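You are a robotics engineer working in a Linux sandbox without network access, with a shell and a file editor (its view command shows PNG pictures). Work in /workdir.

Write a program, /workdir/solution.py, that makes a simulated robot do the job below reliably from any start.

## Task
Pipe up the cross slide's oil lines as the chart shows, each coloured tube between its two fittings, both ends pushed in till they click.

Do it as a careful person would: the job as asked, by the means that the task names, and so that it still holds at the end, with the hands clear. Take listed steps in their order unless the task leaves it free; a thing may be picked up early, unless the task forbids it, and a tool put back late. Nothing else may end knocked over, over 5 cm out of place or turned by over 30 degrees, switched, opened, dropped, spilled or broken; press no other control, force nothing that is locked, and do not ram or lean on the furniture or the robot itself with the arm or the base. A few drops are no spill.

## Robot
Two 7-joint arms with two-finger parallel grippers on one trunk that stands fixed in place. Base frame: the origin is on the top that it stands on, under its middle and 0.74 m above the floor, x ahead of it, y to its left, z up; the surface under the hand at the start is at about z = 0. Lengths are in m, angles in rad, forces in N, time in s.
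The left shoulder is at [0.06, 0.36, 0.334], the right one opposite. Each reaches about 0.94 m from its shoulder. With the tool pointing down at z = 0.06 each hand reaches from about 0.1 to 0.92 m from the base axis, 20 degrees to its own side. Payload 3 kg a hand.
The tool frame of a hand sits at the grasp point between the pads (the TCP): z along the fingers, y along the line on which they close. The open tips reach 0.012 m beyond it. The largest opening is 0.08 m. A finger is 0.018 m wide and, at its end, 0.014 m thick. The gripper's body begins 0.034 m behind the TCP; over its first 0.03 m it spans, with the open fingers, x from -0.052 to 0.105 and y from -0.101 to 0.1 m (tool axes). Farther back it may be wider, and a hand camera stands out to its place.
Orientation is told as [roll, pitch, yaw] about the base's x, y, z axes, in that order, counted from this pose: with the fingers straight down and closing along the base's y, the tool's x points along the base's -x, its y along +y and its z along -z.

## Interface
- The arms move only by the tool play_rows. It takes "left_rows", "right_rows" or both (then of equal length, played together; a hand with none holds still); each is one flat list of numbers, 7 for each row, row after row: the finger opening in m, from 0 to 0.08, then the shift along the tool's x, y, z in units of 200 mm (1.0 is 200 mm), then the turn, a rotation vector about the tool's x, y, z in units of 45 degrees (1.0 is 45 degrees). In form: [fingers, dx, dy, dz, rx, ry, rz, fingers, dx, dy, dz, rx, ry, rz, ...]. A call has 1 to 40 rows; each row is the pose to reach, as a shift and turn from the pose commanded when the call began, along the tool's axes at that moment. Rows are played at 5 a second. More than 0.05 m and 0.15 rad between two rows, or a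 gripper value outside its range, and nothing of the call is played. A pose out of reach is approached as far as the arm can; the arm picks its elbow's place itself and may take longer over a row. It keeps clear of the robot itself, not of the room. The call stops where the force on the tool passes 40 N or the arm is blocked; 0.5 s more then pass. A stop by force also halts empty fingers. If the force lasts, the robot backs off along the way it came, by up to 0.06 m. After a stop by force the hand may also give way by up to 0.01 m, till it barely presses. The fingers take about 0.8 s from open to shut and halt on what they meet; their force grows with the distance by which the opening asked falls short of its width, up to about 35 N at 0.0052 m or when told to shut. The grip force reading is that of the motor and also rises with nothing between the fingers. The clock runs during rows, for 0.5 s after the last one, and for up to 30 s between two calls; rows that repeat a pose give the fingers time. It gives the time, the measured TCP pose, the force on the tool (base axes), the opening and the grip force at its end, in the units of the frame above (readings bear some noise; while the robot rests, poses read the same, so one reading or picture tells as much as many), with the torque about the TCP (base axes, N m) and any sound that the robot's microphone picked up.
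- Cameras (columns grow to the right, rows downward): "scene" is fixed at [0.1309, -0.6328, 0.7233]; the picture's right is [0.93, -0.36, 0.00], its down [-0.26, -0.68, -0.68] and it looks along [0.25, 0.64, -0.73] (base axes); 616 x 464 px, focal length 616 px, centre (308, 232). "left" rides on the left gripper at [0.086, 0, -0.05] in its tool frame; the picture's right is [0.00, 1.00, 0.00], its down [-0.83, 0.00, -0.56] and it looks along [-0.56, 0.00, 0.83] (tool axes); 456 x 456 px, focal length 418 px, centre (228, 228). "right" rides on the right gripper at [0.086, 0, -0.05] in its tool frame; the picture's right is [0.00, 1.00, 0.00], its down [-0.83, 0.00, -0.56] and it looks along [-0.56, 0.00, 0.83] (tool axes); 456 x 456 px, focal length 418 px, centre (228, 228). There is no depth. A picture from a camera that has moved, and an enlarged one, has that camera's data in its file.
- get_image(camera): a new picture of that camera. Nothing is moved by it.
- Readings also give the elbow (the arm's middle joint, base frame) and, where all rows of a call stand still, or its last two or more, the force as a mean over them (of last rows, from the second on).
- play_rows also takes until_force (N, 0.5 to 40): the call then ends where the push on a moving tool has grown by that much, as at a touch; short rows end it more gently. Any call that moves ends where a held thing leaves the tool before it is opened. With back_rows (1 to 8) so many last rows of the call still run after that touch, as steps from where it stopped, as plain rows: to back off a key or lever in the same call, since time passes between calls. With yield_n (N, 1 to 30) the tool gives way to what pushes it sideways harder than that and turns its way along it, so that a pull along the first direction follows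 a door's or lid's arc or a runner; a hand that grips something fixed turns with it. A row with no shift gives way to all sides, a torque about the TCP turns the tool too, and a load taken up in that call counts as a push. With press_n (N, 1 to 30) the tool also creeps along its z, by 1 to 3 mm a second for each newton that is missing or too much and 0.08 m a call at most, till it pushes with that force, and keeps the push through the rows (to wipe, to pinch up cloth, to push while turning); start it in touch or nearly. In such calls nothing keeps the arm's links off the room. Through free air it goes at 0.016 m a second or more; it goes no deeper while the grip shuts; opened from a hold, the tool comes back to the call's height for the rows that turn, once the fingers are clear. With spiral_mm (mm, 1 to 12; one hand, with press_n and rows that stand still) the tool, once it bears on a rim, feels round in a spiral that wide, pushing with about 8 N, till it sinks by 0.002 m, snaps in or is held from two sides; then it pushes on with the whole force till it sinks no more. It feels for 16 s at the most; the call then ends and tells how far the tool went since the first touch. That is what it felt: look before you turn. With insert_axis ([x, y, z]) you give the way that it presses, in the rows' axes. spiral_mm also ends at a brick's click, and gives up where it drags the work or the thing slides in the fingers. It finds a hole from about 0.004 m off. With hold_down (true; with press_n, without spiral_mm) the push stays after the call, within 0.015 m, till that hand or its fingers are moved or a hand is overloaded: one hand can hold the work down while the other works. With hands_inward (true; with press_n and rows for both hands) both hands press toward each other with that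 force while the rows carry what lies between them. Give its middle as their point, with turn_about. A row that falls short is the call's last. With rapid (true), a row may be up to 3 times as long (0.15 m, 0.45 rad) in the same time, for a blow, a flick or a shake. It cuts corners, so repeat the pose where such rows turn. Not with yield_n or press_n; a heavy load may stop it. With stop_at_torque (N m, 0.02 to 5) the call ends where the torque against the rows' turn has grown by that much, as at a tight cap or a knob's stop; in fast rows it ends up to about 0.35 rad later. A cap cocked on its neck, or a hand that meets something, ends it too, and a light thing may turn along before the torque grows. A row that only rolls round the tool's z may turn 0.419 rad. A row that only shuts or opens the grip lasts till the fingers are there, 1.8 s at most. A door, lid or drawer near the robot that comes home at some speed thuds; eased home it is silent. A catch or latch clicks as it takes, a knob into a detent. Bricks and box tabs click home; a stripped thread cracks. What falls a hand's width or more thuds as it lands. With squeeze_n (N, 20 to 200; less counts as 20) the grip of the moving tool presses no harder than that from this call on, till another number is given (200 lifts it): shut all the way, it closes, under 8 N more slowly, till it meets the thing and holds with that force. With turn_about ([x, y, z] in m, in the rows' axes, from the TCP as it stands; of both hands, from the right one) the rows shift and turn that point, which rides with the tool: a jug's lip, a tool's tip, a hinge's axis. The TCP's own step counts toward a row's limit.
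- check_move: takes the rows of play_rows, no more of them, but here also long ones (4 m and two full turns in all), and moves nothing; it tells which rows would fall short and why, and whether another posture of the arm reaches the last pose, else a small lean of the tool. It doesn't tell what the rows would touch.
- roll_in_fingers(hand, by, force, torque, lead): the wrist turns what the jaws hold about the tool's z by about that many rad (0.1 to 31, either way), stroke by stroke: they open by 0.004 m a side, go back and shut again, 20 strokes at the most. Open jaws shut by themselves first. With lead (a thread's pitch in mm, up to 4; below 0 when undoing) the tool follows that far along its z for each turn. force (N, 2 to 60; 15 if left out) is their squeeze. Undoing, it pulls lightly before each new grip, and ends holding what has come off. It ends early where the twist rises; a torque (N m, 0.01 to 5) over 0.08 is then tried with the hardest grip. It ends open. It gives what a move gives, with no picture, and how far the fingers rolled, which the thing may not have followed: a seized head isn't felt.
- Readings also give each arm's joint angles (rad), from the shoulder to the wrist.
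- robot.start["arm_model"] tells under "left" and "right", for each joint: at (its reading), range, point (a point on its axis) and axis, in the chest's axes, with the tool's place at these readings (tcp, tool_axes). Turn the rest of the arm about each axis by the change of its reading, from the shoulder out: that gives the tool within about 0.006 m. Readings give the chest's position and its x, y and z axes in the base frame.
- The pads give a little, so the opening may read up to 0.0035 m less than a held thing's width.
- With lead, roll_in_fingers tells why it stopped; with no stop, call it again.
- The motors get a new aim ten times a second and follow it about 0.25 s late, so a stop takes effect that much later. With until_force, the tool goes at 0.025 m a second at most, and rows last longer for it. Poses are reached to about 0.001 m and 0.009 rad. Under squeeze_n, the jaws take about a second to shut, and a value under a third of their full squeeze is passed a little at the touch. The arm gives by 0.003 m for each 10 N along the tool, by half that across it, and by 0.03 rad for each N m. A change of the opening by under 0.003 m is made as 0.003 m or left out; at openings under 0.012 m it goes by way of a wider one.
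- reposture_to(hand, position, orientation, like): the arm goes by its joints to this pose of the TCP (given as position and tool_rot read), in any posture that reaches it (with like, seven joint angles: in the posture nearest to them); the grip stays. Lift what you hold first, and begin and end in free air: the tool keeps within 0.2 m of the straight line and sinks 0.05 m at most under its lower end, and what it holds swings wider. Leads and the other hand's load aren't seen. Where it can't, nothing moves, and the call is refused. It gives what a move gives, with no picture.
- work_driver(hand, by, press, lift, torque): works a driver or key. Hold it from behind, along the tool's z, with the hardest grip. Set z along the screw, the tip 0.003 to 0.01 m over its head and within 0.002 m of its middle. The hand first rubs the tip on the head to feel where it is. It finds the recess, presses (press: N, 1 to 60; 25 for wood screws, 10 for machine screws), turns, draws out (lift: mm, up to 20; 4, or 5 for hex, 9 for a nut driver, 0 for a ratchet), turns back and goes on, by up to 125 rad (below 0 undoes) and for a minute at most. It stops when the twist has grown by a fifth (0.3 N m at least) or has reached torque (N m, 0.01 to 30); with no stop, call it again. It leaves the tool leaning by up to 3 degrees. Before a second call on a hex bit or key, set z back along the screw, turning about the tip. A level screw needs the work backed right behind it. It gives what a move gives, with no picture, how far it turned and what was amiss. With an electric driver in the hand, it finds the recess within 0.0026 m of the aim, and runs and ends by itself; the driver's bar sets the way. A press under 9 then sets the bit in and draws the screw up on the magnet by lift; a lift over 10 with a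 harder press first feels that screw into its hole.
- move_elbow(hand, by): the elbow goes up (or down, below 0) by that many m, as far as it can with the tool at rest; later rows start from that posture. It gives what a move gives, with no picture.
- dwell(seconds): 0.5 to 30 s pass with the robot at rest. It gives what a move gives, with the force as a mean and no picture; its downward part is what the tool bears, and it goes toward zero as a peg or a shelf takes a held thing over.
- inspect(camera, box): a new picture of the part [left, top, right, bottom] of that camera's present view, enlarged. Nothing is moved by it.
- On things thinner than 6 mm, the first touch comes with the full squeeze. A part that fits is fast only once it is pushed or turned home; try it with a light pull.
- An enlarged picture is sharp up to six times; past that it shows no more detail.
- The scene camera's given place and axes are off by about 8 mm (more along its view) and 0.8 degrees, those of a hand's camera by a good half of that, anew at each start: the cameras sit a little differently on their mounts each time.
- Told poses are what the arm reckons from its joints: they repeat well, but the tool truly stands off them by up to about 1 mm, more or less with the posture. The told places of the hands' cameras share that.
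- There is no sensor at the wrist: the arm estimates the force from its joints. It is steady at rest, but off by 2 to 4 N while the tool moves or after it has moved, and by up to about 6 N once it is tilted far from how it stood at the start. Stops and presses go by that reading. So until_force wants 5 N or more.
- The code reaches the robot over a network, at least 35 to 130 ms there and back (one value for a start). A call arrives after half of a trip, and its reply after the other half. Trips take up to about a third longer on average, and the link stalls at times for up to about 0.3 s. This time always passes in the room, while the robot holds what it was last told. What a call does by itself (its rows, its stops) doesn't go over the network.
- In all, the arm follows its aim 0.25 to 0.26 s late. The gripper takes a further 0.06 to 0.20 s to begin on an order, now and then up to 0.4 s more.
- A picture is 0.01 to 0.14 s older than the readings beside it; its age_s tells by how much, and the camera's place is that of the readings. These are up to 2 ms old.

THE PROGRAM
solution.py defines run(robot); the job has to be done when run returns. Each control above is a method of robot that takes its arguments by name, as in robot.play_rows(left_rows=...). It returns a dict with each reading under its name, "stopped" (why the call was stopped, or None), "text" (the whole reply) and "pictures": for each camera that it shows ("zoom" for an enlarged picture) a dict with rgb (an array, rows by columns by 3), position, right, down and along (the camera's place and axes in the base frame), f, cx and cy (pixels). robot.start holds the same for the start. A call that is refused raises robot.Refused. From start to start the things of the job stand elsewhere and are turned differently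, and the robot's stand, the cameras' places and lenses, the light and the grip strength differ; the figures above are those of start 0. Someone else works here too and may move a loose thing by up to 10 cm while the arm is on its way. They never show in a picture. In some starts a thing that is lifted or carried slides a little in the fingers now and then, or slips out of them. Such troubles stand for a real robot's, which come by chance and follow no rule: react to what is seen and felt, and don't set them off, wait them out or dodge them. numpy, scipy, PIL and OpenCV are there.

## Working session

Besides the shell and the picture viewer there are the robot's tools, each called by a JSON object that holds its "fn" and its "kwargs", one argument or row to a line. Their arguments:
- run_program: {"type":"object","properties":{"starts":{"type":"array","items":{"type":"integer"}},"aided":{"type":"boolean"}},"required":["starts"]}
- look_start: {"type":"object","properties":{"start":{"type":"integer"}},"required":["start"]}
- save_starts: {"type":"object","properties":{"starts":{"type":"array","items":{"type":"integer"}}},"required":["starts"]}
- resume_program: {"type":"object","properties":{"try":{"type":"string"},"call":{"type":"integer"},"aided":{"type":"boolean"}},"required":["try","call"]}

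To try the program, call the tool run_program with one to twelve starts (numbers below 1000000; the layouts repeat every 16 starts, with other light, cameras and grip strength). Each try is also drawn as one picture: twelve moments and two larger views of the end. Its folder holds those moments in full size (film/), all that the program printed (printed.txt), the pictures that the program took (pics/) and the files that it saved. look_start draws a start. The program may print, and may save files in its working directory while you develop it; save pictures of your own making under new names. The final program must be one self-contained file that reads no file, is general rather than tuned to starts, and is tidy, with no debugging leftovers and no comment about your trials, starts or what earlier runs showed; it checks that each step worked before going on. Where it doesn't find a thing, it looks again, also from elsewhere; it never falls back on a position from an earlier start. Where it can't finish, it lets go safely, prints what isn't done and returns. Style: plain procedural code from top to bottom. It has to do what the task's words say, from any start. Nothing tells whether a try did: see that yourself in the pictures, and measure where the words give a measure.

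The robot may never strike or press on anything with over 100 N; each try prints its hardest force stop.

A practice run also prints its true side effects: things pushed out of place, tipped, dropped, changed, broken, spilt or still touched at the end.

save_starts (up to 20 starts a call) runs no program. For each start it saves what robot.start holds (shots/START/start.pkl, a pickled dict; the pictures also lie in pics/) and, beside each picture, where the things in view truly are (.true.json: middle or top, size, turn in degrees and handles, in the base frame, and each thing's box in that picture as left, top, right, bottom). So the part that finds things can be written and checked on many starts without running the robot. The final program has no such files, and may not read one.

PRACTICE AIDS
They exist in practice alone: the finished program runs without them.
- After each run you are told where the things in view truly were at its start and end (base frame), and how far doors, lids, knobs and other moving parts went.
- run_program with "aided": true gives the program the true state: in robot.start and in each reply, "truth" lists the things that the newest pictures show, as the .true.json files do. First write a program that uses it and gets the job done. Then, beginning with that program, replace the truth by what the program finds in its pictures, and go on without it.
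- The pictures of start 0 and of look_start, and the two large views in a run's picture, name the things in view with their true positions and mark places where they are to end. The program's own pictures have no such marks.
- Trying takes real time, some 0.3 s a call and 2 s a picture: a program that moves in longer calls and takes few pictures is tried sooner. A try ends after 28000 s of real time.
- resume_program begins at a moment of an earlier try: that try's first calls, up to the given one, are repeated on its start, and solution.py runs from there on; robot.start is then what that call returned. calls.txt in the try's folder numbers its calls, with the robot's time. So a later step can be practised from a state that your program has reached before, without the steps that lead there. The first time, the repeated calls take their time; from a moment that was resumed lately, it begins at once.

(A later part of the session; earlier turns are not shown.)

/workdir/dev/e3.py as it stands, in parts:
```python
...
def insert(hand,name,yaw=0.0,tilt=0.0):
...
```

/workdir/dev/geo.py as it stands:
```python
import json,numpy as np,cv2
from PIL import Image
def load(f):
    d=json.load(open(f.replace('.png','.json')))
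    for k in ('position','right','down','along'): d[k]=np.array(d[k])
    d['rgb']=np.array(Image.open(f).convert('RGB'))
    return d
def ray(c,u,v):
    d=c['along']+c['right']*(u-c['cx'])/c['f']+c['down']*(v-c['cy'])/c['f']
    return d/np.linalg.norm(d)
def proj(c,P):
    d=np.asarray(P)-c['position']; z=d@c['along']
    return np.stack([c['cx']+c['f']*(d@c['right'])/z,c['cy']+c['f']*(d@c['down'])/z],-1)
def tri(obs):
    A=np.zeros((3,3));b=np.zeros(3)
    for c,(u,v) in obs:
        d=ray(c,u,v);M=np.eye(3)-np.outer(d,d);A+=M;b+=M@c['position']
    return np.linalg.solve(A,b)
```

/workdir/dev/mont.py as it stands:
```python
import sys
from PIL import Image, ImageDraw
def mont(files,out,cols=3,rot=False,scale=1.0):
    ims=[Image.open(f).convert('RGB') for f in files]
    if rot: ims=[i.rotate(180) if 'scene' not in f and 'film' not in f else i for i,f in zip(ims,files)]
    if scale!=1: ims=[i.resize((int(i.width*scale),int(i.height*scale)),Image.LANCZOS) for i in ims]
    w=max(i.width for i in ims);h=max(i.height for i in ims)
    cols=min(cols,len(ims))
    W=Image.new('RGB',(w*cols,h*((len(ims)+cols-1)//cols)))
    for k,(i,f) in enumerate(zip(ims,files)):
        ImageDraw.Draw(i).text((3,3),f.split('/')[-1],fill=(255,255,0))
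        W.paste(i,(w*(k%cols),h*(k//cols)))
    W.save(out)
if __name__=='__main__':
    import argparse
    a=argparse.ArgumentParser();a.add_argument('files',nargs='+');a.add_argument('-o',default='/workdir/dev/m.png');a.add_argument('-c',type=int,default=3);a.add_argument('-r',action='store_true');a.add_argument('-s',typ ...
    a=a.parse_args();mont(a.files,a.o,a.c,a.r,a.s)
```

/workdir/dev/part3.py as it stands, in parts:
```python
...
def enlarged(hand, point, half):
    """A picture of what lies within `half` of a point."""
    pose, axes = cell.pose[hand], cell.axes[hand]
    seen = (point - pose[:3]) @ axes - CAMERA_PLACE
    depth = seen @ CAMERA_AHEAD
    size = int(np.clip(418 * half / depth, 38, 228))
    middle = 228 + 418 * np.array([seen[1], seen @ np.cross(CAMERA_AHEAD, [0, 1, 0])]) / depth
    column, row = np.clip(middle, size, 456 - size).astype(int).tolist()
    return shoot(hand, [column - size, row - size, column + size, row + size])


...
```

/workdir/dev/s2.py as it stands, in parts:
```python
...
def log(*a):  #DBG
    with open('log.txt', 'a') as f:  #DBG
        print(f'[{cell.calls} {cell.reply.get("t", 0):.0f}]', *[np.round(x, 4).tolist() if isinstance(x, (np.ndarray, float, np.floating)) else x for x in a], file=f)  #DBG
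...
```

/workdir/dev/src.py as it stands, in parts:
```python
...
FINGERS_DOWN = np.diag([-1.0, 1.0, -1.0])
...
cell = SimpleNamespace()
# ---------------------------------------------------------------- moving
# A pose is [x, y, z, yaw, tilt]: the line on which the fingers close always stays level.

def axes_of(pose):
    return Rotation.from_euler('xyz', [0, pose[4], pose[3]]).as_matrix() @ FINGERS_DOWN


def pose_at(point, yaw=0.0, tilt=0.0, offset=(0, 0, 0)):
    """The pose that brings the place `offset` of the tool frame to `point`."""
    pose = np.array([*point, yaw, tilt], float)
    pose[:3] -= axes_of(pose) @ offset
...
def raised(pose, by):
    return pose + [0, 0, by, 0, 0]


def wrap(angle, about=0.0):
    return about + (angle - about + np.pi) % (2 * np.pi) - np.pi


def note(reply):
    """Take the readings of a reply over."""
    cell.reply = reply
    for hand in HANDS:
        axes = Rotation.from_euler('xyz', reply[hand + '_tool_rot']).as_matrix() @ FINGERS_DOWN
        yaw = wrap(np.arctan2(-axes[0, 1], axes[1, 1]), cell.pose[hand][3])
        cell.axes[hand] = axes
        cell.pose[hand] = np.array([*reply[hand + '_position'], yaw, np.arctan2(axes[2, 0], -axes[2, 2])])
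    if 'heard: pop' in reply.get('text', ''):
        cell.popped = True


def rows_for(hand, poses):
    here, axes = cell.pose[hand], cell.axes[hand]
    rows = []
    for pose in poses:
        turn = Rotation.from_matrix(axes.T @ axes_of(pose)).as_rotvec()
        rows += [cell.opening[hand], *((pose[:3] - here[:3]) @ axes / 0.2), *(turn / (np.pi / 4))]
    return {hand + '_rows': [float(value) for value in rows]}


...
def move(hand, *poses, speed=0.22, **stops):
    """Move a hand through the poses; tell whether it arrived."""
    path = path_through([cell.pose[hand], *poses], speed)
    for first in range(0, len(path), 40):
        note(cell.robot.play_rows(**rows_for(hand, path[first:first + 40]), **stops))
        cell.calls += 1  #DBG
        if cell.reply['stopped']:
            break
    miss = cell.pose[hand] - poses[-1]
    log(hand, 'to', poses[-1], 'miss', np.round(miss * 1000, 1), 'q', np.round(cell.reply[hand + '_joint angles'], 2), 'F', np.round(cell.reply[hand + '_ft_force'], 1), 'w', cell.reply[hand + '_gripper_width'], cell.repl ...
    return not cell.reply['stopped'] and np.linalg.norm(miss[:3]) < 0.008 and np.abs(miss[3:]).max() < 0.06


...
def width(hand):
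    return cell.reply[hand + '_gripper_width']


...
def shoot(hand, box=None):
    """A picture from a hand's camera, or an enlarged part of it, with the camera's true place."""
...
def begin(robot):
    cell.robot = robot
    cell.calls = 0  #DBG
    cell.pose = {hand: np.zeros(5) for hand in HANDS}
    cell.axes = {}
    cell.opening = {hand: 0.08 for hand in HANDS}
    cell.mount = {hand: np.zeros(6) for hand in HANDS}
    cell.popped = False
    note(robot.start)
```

```bash
cd /workdir; cat > dev/lg.sh <<'E'
#!/bin/bash
# compact log view
sed -E 's/ miss / m/; s/(\.[0-9]{3})[0-9]/\1/g; s/, /,/g' $1/log.txt | cut -c1-${2:-260}
E
chmod +x dev/lg.sh; dev/lg.sh runs/016_start1 | sed -n '/=====/,$p'; python3 dev/mont.py -r -c 5 -s 0.6 $(ls runs/016_start1/pics/*.png | tail -20)
```

```text
[34 79] ===== black
[35 87] right to [0.255,-0.159,0.360,0.0,0.598] m[0.9,-0.1,-0.3,-2.0,-5.5] q [0.21,-0.57,0.31,2.5,0.4,1.74,0.38] F [0.3,-2.5,-1.1] w 0.079  
[36 87] look [('black',[0.2,-0.137],36,0.7,0.03),('black',[0.225,-0.181],36,0.66,0.05),('black',[0.343,0.072],156,0.4,0.91)]
[37 87] grasp right (0.012,0.0,False,0.0) [0.19,-0.144,0.013,0.628,0.0] 0.067
[39 90] right to [0.234,-0.111,0.156,0.628,0.598] m[-0.3,1.0,1.0,-2.3,5.5] q [0.34,-0.06,0.54,2.62,0.19,1.17,0.12] F [-2.0,-3.2,0.4] w 0.079  
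[40 90] study 0.24 [('black',[0.200,-0.138],30,0.79,0.08)] []
[41 93] right to [0.189,-0.144,0.14,0.523,0.0] m[3.5,0.7,0.6,5.5,28.0] q [0.04,-1.49,1.47,3.04,1.45,1.52,-0.38] F [-1.6,0.0,-0.1] w 0.025  
[42 95] right to [0.189,-0.144,0.033,0.523,0.0] m[-1.1,0.6,-0.1,-1.6,5.0] q [-0.09,-1.28,1.94,2.98,1.89,1.23,-0.44] F [-0.7,-1.4,0.4] w 0.025  
[43 96] right to [0.189,-0.144,0.013,0.523,0.0] m[-0.5,0.7,-0.4,1.4,-2.0] q [-0.13,-1.29,2.03,2.94,1.97,1.2,-0.47] F [-0.9,-0.4,2.9] w 0.025  
[44 98] right fingers 0.0 0.012 27.7 [-1.0,-0.5,2.9]
[45 100] right to [0.189,-0.144,0.073,0.523,0.0] m[0.0,-0.4,-0.1,1.4,0.0] q [0.0,-1.29,1.76,3.03,1.73,1.27,-0.41] F [-1.0,-2.1,-0.5] w 0.012  
[46 101] right to [0.28,-0.145,0.52,0.525,0.0] m[-89.5,1.2,-433.7,0.0,-2.0] q [-0.0,-1.05,1.64,3.03,1.58,1.04,-0.41] F [0.0,-0.4,-0.3] w 0.012  
[47 106] right to [0.178,-0.047,0.516,0.0,0.0] m[0.2,2.3,0.0,2.0,-2.0] q [-0.26,-1.19,0.69,2.14,0.69,1.99,0.36] F [-1.5,-0.3,-0.9] w 0.012  
[48 108] right to [0.178,-0.047,0.406,0.0,0.0] m[-0.2,0.9,-0.4,4.0,4.0] q [-0.19,-1.36,0.82,2.44,0.84,1.85,0.32] F [-1.2,-0.5,-0.1] w 0.012  
[49 108] scene hang
[50 112] right to [0.338,-0.047,0.226,0.0,0.0] m[-0.1,-1.3,0.2,-5.0,-2.0] q [-0.56,-1.06,1.34,2.53,1.08,1.28,0.07] F [-2.4,0.1,0.4] w 0.012  
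[51 112] scene laid
[52 115] right to [0.336,-0.049,0.196,0.7,-0.261] m[0.3,-0.0,0.3,0.5,1.8] q [-0.41,-0.99,1.41,2.7,1.36,0.92,-0.73] F [0.9,-0.9,0.6] w 0.012  
[53 116] right to [0.336,-0.049,0.196,0.7,-0.261] m[0.3,0.1,0.3,-1.5,1.8] q [-0.41,-0.99,1.41,2.7,1.36,0.92,-0.73] F [1.0,-0.9,0.6] w 0.012  
[55 120] left to [0.414,0.015,0.216,0.7,1.309] m[-2.4,0.1,-0.3,-6.8,0.0] q [0.23,0.4,0.18,2.09,0.99,1.6,0.6] F [0.8,1.7,4.4] w 0.03  
[56 122] left to [0.369,-0.021,0.200,0.7,1.309] m[0.1,1.0,0.0,2.2,-2.0] q [0.29,0.38,0.22,2.18,1.07,1.49,0.58] F [1.8,0.8,3.4] w 0.03  
[58 123] left to [0.355,-0.034,0.195,0.7,1.309] m[0.7,-0.6,-0.1,2.2,-2.0] q [0.31,0.38,0.24,2.2,1.1,1.45,0.57] F [2.2,1.3,3.6] w 0.03  
[59 125] left fingers 0.0 0.012 28.0 [1.5,2.3,4.2]
[60 125] scene both
[61 126] right fingers 0.03 0.029 0.0 [-0.2,-0.8,0.8]
[62 128] right to [0.304,-0.076,0.236,0.7,-0.261] m[0.1,-0.4,-0.8,-1.5,-2.2] q [-0.2,-1.1,1.19,2.82,1.24,1.03,-0.65] F [-1.2,-0.7,0.4] w 0.029  
[63 132] right to [0.4,-0.58,0.38,0.0,0.598] m[-0.3,0.0,1.0,-1.1,-8.5] q [-1.14,-0.16,0.66,2.07,-0.18,1.73,-0.5] F [-2.1,0.2,-0.9] w 0.079  
[64 136] left to [0.493,-0.047,0.18,0.0,0.0] m[0.2,-0.2,-0.3,-7.0,-2.0] q [0.56,0.34,0.2,2.04,-0.09,0.76,0.81] F [0.6,-0.5,0.1] w 0.012  
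[65 138] left to [0.493,-0.047,0.18,0.0,0.0] m[-0.1,-0.7,1.0,2.0,-7.0] q [0.57,0.34,0.19,2.04,-0.1,0.77,0.83] F [-0.6,-0.9,-0.6] w 0.012  
[67 140] left to [0.493,-0.047,0.105,0.0,0.0] m[-0.5,-0.6,-0.8,2.0,7.0] q [0.58,0.48,0.17,2.05,-0.13,0.62,0.84] F [-0.2,-0.8,-0.5] w 0.012  
[69 141] left to [0.493,-0.047,0.088,0.0,0.0] m[-0.2,0.7,0.4,4.0,7.0] q [0.59,0.52,0.16,2.04,-0.13,0.6,0.84] F [-0.4,-0.3,0.7] w 0.012  
[71 144] left to [0.493,-0.047,0.077,0.0,0.0] m[0.5,0.3,0.8,-5.0,-5.0] q [0.6,0.54,0.15,2.04,-0.16,0.57,0.86] F [0.3,2.3,0.3] w 0.012 stopped in row 8 (left hand): the force on the tool changed by as much as was asked; the commanded pose now lies on the row's 
[72 148] spiral ["left joints allow a turn about the tool's z of: [5.061,-1.92]",'the left tool went since the first touch: [-0.000,0.000,-0.007]','heard: snap','stopped in row 5 (left hand): it sank and bears again,or is held from two sides; the commanded pos
[73 149] left fingers 0.024 0.023 0.0 [0.6,-1.0,0.0]
[74 152] left to [0.493,-0.046,0.208,-0.005,-0.014] m[0.1,-0.1,0.1,0.0,0.0] q [0.57,0.29,0.19,2.04,-0.09,0.81,0.81] F [-2.0,-0.9,0.5] w 0.023  
[75 152] scene inserted
[76 154] left to [0.261,-0.047,0.360,0.0,0.598] m[0.1,-0.1,-0.4,-2.0,2.5] q [0.58,-0.09,0.32,2.1,0.48,1.54,0.77] F [-0.6,0.4,0.2] w 0.079  
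[77 154] look [('black',[0.359,-0.103],0,0.34,0.17)]
[79 154] grasp left (0.012,0.0,False,0.0) [0.346,-0.103,0.013,0.0,0.0] 0.006
[81 158] left to [0.401,-0.103,0.156,0.0,0.598] m[0.9,0.0,0.5,0.9,3.5] q [0.58,0.56,0.26,1.76,0.31,1.28,0.68] F [-1.3,0.7,0.8] w 0.079  
[82 158] study 0.24 [] [([0.494,-0.047,0.058],0.0),([0.357,-0.102,0.013],30.0)]
[83 160] left to [0.261,-0.047,0.360,0.0,0.598] m[-1.4,0.1,-0.7,-1.2,-6.5] q [0.56,-0.1,0.34,2.11,0.48,1.53,0.77] F [0.6,-0.4,0.5] w 0.079  
[84 160] look [('black',[0.359,-0.104],-12,0.31,0.21)]
[85 160] grasp left (0.0,0.0,False,1.0) [0.359,-0.104,0.013,-0.209,0.0] 0.007
[87 163] left to [0.401,-0.113,0.156,-0.209,0.598] m[0.4,1.5,-1.2,2.3,7.5] q [0.62,0.62,0.26,1.65,0.2,1.39,0.58] F [-1.0,0.4,-0.5] w 0.079  
[88 163] study 0.24 [] [([0.494,-0.047,0.058],0.0),([0.357,-0.102,0.013],30.0)]
[89 166] left to [0.261,-0.047,0.360,0.0,0.598] m[-1.7,0.9,0.2,-4.2,-3.5] q [0.57,-0.1,0.33,2.11,0.49,1.54,0.77] F [0.6,0.5,0.3] w 0.079  
[90 166] look [('black',[0.36,-0.103],0,0.29,0.17)]
[92 166] grasp left (0.0,0.0,True,1.6) [0.360,-0.103,0.013,-3.141,0.0] 0.015
[94 173] left to [0.317,-0.103,0.156,-3.141,0.598] m[0.4,0.2,-0.1,2.5,3.5] q [0.65,0.23,0.5,2.35,-1.21,0.7,-1.0] F [-0.1,-2.5,-0.1] w 0.079  
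[95 173] study 0.24 [('black',[0.350,-0.100],-18,0.28,0.1)] [([0.494,-0.047,0.058],0.0),([0.357,-0.102,0.013],30.0)]
[97 183] left to [0.350,-0.100,0.14,2.827,0.0] m[-5.8,-0.6,2.4,-7275.4,98.0] q [2.31,0.93,-1.34,2.22,1.23,0.99,2.07] F [0.5,-0.5,-0.5] w 0.026  
[98 184] left fingers 0.026 0.026 0.1 [0.5,-0.4,-0.5]
[99 185] left to [0.344,-0.101,0.262,-4.448,0.098] m[0.1,0.3,-118.1,0.0,0.0] q [2.32,0.93,-1.35,2.22,1.23,0.99,2.08] F [-0.4,-1.9,0.8] w 0.026  
[100 186] left to [0.261,-0.047,0.360,0.0,0.598] m[82.8,-53.1,-216.0,-4448.0,-500.5] q [2.32,0.93,-1.35,2.22,1.23,0.99,2.08] F [-0.4,-2.0,0.8] w 0.079  
[101 186] look []
```

View /workdir/dev/m.png

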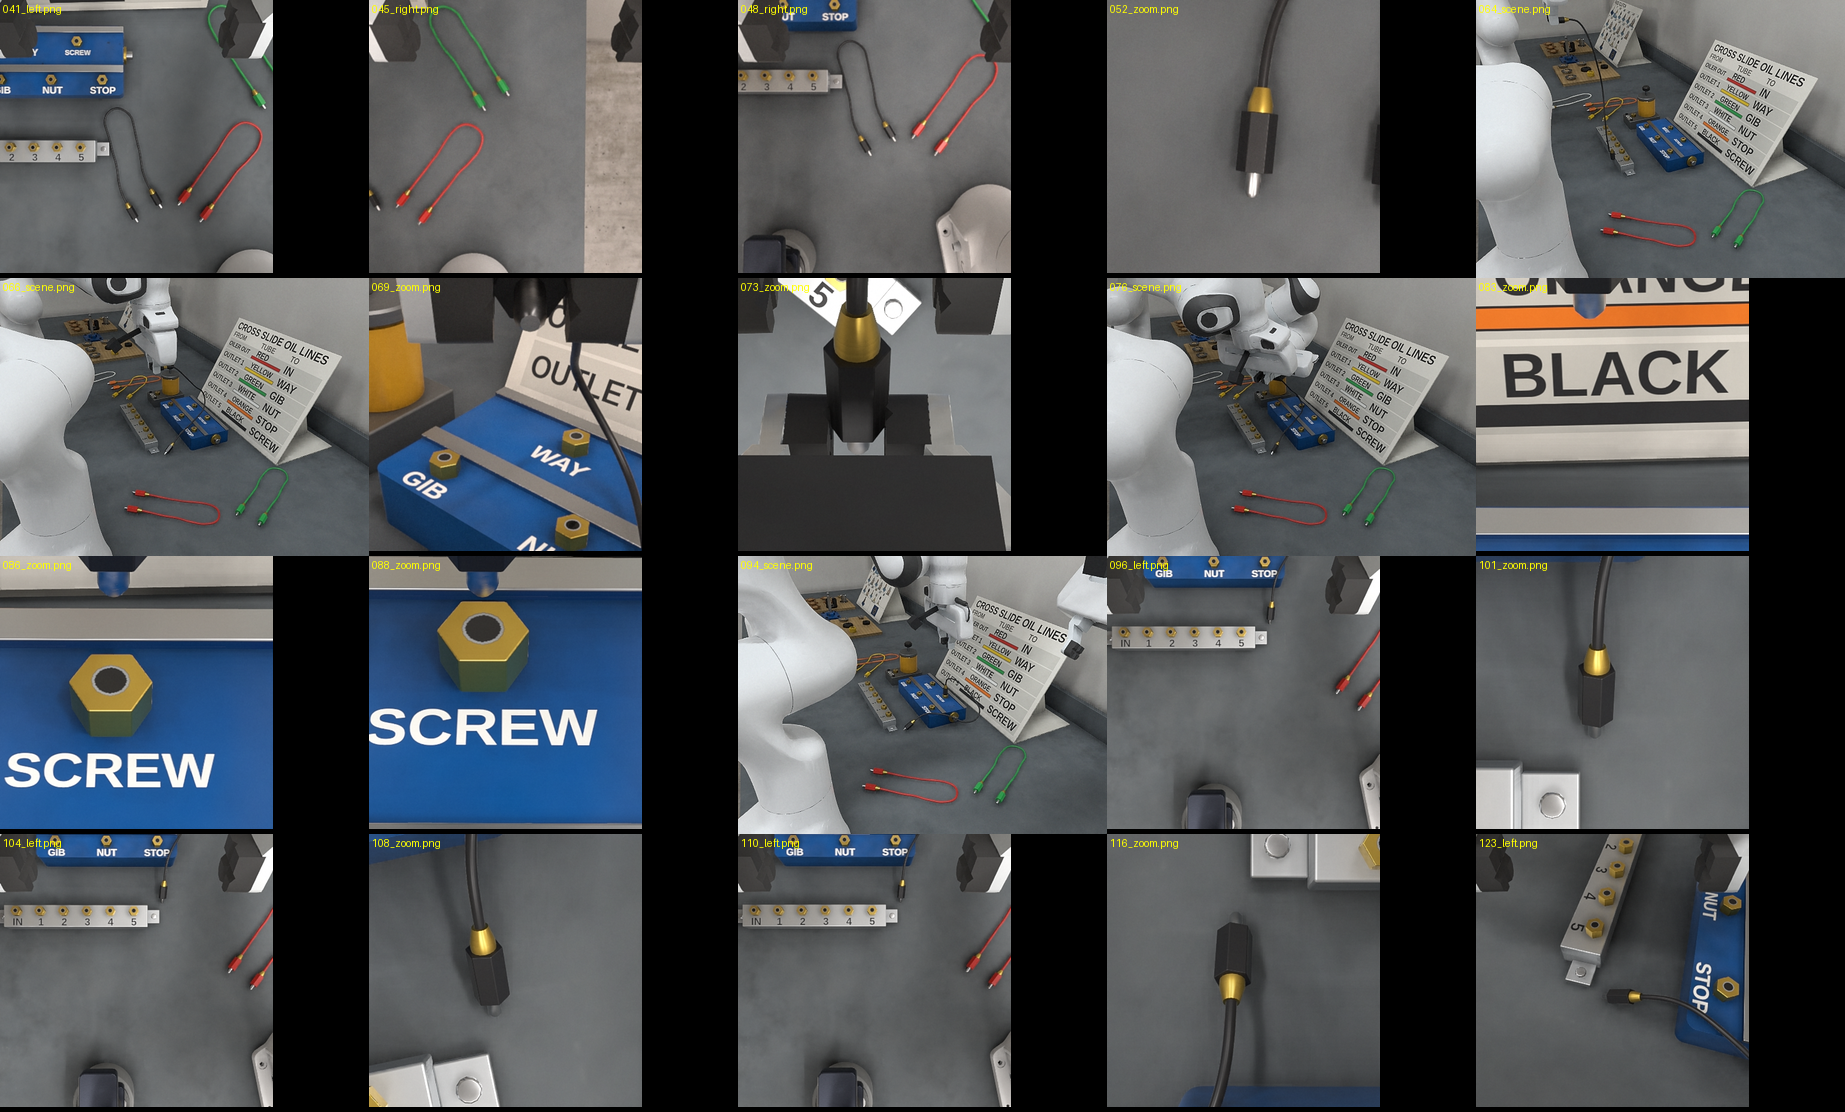

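```bash
cd /workdir; python3 - <<'E'
import sys;sys.path.insert(0,'dev')
from geo import *
import glob
ims=[]
for n in ('064','066','076'):
    c=load(f'runs/016_start1/pics/{n}_scene.png')
    xs=np.arange(0.1,0.55,0.0008);zs=np.arange(0.45,-0.02,-0.0008)
    P=np.stack(np.broadcast_arrays(xs[None,:],-0.047,zs[:,None]),-1)
    uv=proj(c,P).astype(np.float32);im=cv2.remap(c['rgb'],uv,None,cv2.INTER_LINEAR)
    for x in np.arange(0.1,0.55,0.05): j=int((x-0.1)/0.0008);cv2.line(im,(j,0),(j,600),(255,0,255));cv2.putText(im,f'{x:.2f}',(j,10),0,.4,(255,255,0))
    for z in np.arange(0,0.45,0.05): i=int((0.45-z)/0.0008);cv2.line(im,(0,i),(600,i),(255,0,255));cv2.putText(im,f'{z:.2f}',(0,i),0,.4,(255,255,0))
    ims.append(im)
cv2.imwrite('dev/m.png',np.hstack(ims)[...,::-1])
E
sed -n '55,57p' runs/016_start1/calls.txt | cut -c1-300
```

```text
55 119.9 s play_rows
56 121.5 s play_rows
57 121.5 s inspect
```

View /workdir/dev/m.png

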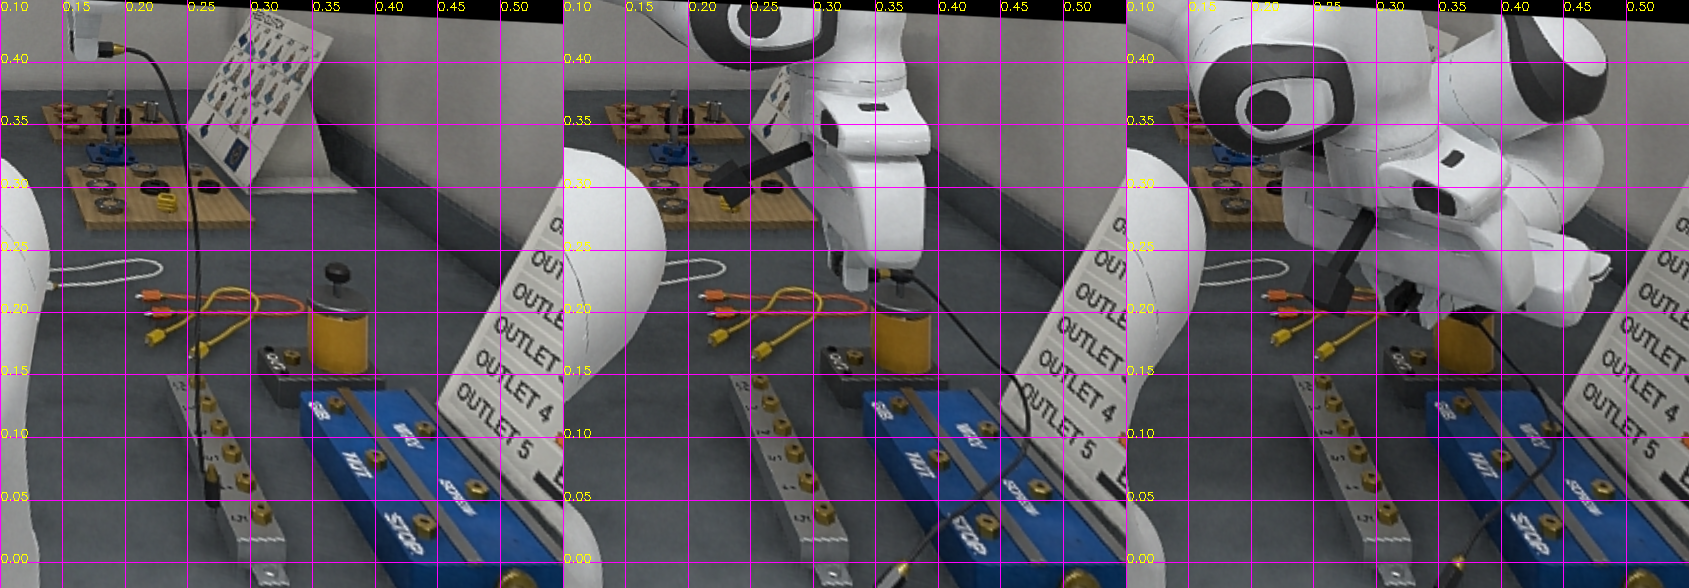

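```bash
cd /workdir; python3 - <<'E'
s=open('dev/src.py').read()
s=s.replace("""# A pose is [x, y, z, yaw, tilt]: the line on which the fingers close always stays level.

def axes_of(pose):
    return Rotation.from_euler('xyz', [0, pose[4], pose[3]]).as_matrix() @ FINGERS_DOWN


def pose_at(point, yaw=0.0, tilt=0.0, offset=(0, 0, 0)):
    \"\"\"The pose that brings the place `offset` of the tool frame to `point`.\"\"\"
    pose = np.array([*point, yaw, tilt], float)""","""# A pose is [x, y, z, yaw, tilt, roll]. The tilt is about the line on which the fingers close;
# the roll, which is meant to stay at zero, takes that line out of the level.

def axes_of(pose):
    return Rotation.from_euler('ZXY', pose[[3, 5, 4]]).as_matrix() @ FINGERS_DOWN


def pose_at(point, yaw=0.0, tilt=0.0, offset=(0, 0, 0)):
    \"\"\"The pose that brings the place `offset` of the tool frame to `point`.\"\"\"
    pose = np.array([*point, yaw, tilt, 0.0])""")
s=s.replace("return pose + [0, 0, by, 0, 0]","return pose + [0, 0, by, 0, 0, 0]")
a=s.index("        axes = Rotation.from_euler('xyz', reply");b=s.index("    if 'heard: pop'")
s=s[:a]+"""        turn = Rotation.from_euler('xyz', reply[hand + '_tool_rot'])
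        yaw, roll, tilt = turn.as_euler('ZXY')
        cell.pose[hand] = np.array([*reply[hand + '_position'], wrap(yaw, cell.pose[hand][3]), tilt, roll])
"""+s[b:]
s=s.replace("here, axes = cell.pose[hand], cell.axes[hand]","here, axes = cell.pose[hand], axes_of(cell.pose[hand])").replace("    cell.axes = {}\n","").replace("np.zeros(5)","np.zeros(6)")
s=s.replace("not l.startswith(('left', 'right', 'chest', 't:', 'truth'))","not l.startswith(('left_', 'right_', 'chest', 't:', 'truth', 'stopped')) and 'joints allow' not in l").replace("cell.reply['stopped'] or '', [l","(cell.reply['stopped'] or '')[:90], [l").replace("poses[-1], 'miss', np.round(miss * 1000, 1)","poses[-1][:5], 'miss', np.round(miss * 1000).astype(int).tolist()")
open('dev/src.py','w').write(s)
s=open('dev/part3.py').read()
s=s.replace("pose, axes = cell.pose[hand], cell.axes[hand]","pose, axes = cell.pose[hand], axes_of(cell.pose[hand])")
open('dev/part3.py','w').write(s)
E
cat > dev/e4.py <<'E'

def run(robot):
    begin(robot);cell.opening['left']=0.0;h='left'
    tip=np.array([0,0,0.032]);p0=cell.pose[h].copy();top=p0[:3]+axes_of(p0)@tip-(0,0,0.008)
    def txt(r): return [l[:70] for l in r['text'].split('\n') if not l.startswith(('left_','right_','chest','t:','truth')) and 'allow' not in l]
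    for deg in (-8,-12,-16,-20,-25,-30):
        t=np.radians(deg);at=lambda z:pose_at(top+(0,0,z),0,t,tip)
        move(h,at(0.008),speed=0.05);move(h,at(0.004),speed=0.05)
        move(h,at(-0.003),speed=0.01,until_force=6);z1=(cell.pose[h]-at(0))[2]
        d=axes_of(cell.pose[h]).T@[0,0,-1]
        r=robot.play_rows(left_rows=[0,0,0,0,0,0,0]*5,press_n=22,spiral_mm=4,insert_axis=d.tolist());note(r)
        print(deg,round(z1*1000,1),txt(r),np.round((cell.pose[h]-at(0))*1000,1),np.round(r['left_ft_force'],1))
        shoot(h,[148,250,308,410])
        move(h,at(0.012),speed=0.03);print('  out',txt(cell.reply),width(h))
        shoot(h,[148,250,308,410])
E
cat dev/src.py dev/part2.py dev/part3.py dev/e4.py > solution.py; sed -n '68,73p' runs/016_start1/calls.txt
```

```text
68 139.8 s inspect
69 141.2 s play_rows
70 141.3 s inspect
71 143.5 s play_rows
72 147.7 s play_rows
73 149.0 s play_rows
```

{"fn": "resume_program", "kwargs": {
  "try": "runs/016_start1",
  "call": 69
}}

```text
start 1: the program ran to its end; ended at 246 s after 42 calls; force stops 0; side effects: black tube a is still touched; black tube is still touched; picture: runs/017_start1/film.png
truly, at the start (base frame, m): red oil tube middle [0.299, -0.317, 0.003]; red tube end middle [0.229, -0.233, 0.006], turned -127.0 degrees; red tube end middle [0.199, -0.272, 0.006], turned -127.0 degrees; yellow oil tube middle [0.398, 0.352, 0.004]; yellow tube end middle [0.306, 0.29, 0.006], turned -46.0 degrees; yellow tube end middle [0.347, 0.256, 0.006], turned -43.0 degrees; green oil tube middle [0.508, -0.331, 0.003]; green tube end middle [0.405, -0.368, 0.006], turned -57.0 degrees; green tube end middle [0.432, -0.41, 0.006], turned -57.0 degrees; white oil tube middle [0.284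, 0.483, 0.003]; white tube end middle [0.175, 0.475, 0.006], turned -73.0 degrees; white tube end middle [0.19, 0.427, 0.006], turned -73.0 degrees; orange oil tube middle [0.431, 0.377, 0.004]; orange tube end middle [0.323, 0.4, 0.006], turned -89.0 degrees; orange tube end middle [0.325, 0.351, 0.006], turned -87.0 degrees; black oil tube middle [0.312, -0.125, 0.003]
truly, at the end (base frame, m): red oil tube middle [0.299, -0.317, 0.003]; red tube end middle [0.229, -0.233, 0.006], turned -127.0 degrees; red tube end middle [0.199, -0.272, 0.006], turned -127.0 degrees; yellow oil tube middle [0.398, 0.352, 0.004]; yellow tube end middle [0.347, 0.256, 0.006], turned -43.0 degrees; green oil tube middle [0.508, -0.331, 0.003]; green tube end middle [0.405, -0.368, 0.006], turned -57.0 degrees; green tube end middle [0.432, -0.41, 0.006], turned -57.0 degrees; orange oil tube middle [0.431, 0.377, 0.004]; black oil tube middle [0.478, -0.11, 0.068]; black tube end middle [0.484, -0.047, 0.085], turned -70.0 degrees; black tube end middle [0.357, -0.104, 0.013], turned -61.0 degrees; oil line chart middle [0.661, -0.059, 0.133], turned -88.0 degrees
-8 -3.2 ['the left tool went since the first touch: [0.0037, 0.0004, -0.0075]', 'heard: snap', 'stopped in row 5 (left hand): it sank and bears again, or is held from'] [  3.8   0.6 -12.4  -5.7  -3.4   2. ] [ 1.1 -1.8  0.6]
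  out ['heard: pop'] 0.0129
-12 -2.3 ['the left tool went since the first touch: [0.0058, 0.0001, -0.012]', 'heard: snap', 'stopped in row 5 (left hand): it sank and bears again, or is held from'] [  5.7  -0.1 -14.8 -16.9  -8.7  32.2] [ 2.6 -1.5 -0.3]
  out ['heard: pop'] 0.0125
-16 -3.2 ['the left tool went since the first touch: [-0.0016, 0.0006, -0.0044]', 'stopped in row 5 (left hand): it sank and bears again, or is held from'] [ -1.5   0.5  -9.5   2.3 -38.7   3.8] [-2.  -0.4  4.1]
  out [] 0.0113
-20 -3.1 ['the left tool went since the first touch: [-0.001, 0.0005, 0.0001]', 'stopped in row 5 (left hand): it sank and bears again, or is held from'] [ -1.2   0.8  -9.2  15.5 -28.  -21.4] [-2.  -0.1  1.2]
  out [] 0.0113
-25 -2.9 ['the left tool went since the first touch: [-0.003, 0.0, -0.0013]', 'stopped in row 5 (left hand): it sank and bears again, or is held from'] [ -3.2   0.4 -10.7  10.8 -36.7   3.6] [-1.8 -1.3  2.9]
  out [] 0.0113
-30 -2.4 ['the left tool went since the first touch: [-0.0038, -0.0008, -0.0036]', 'stopped in row 5 (left hand): it sank and bears again, or is held from'] [ -3.7  -0.7 -15.5  38.  -71.5  13.3] [ 0.6 -1.3 -1.3]
  out [] 0.0113
```

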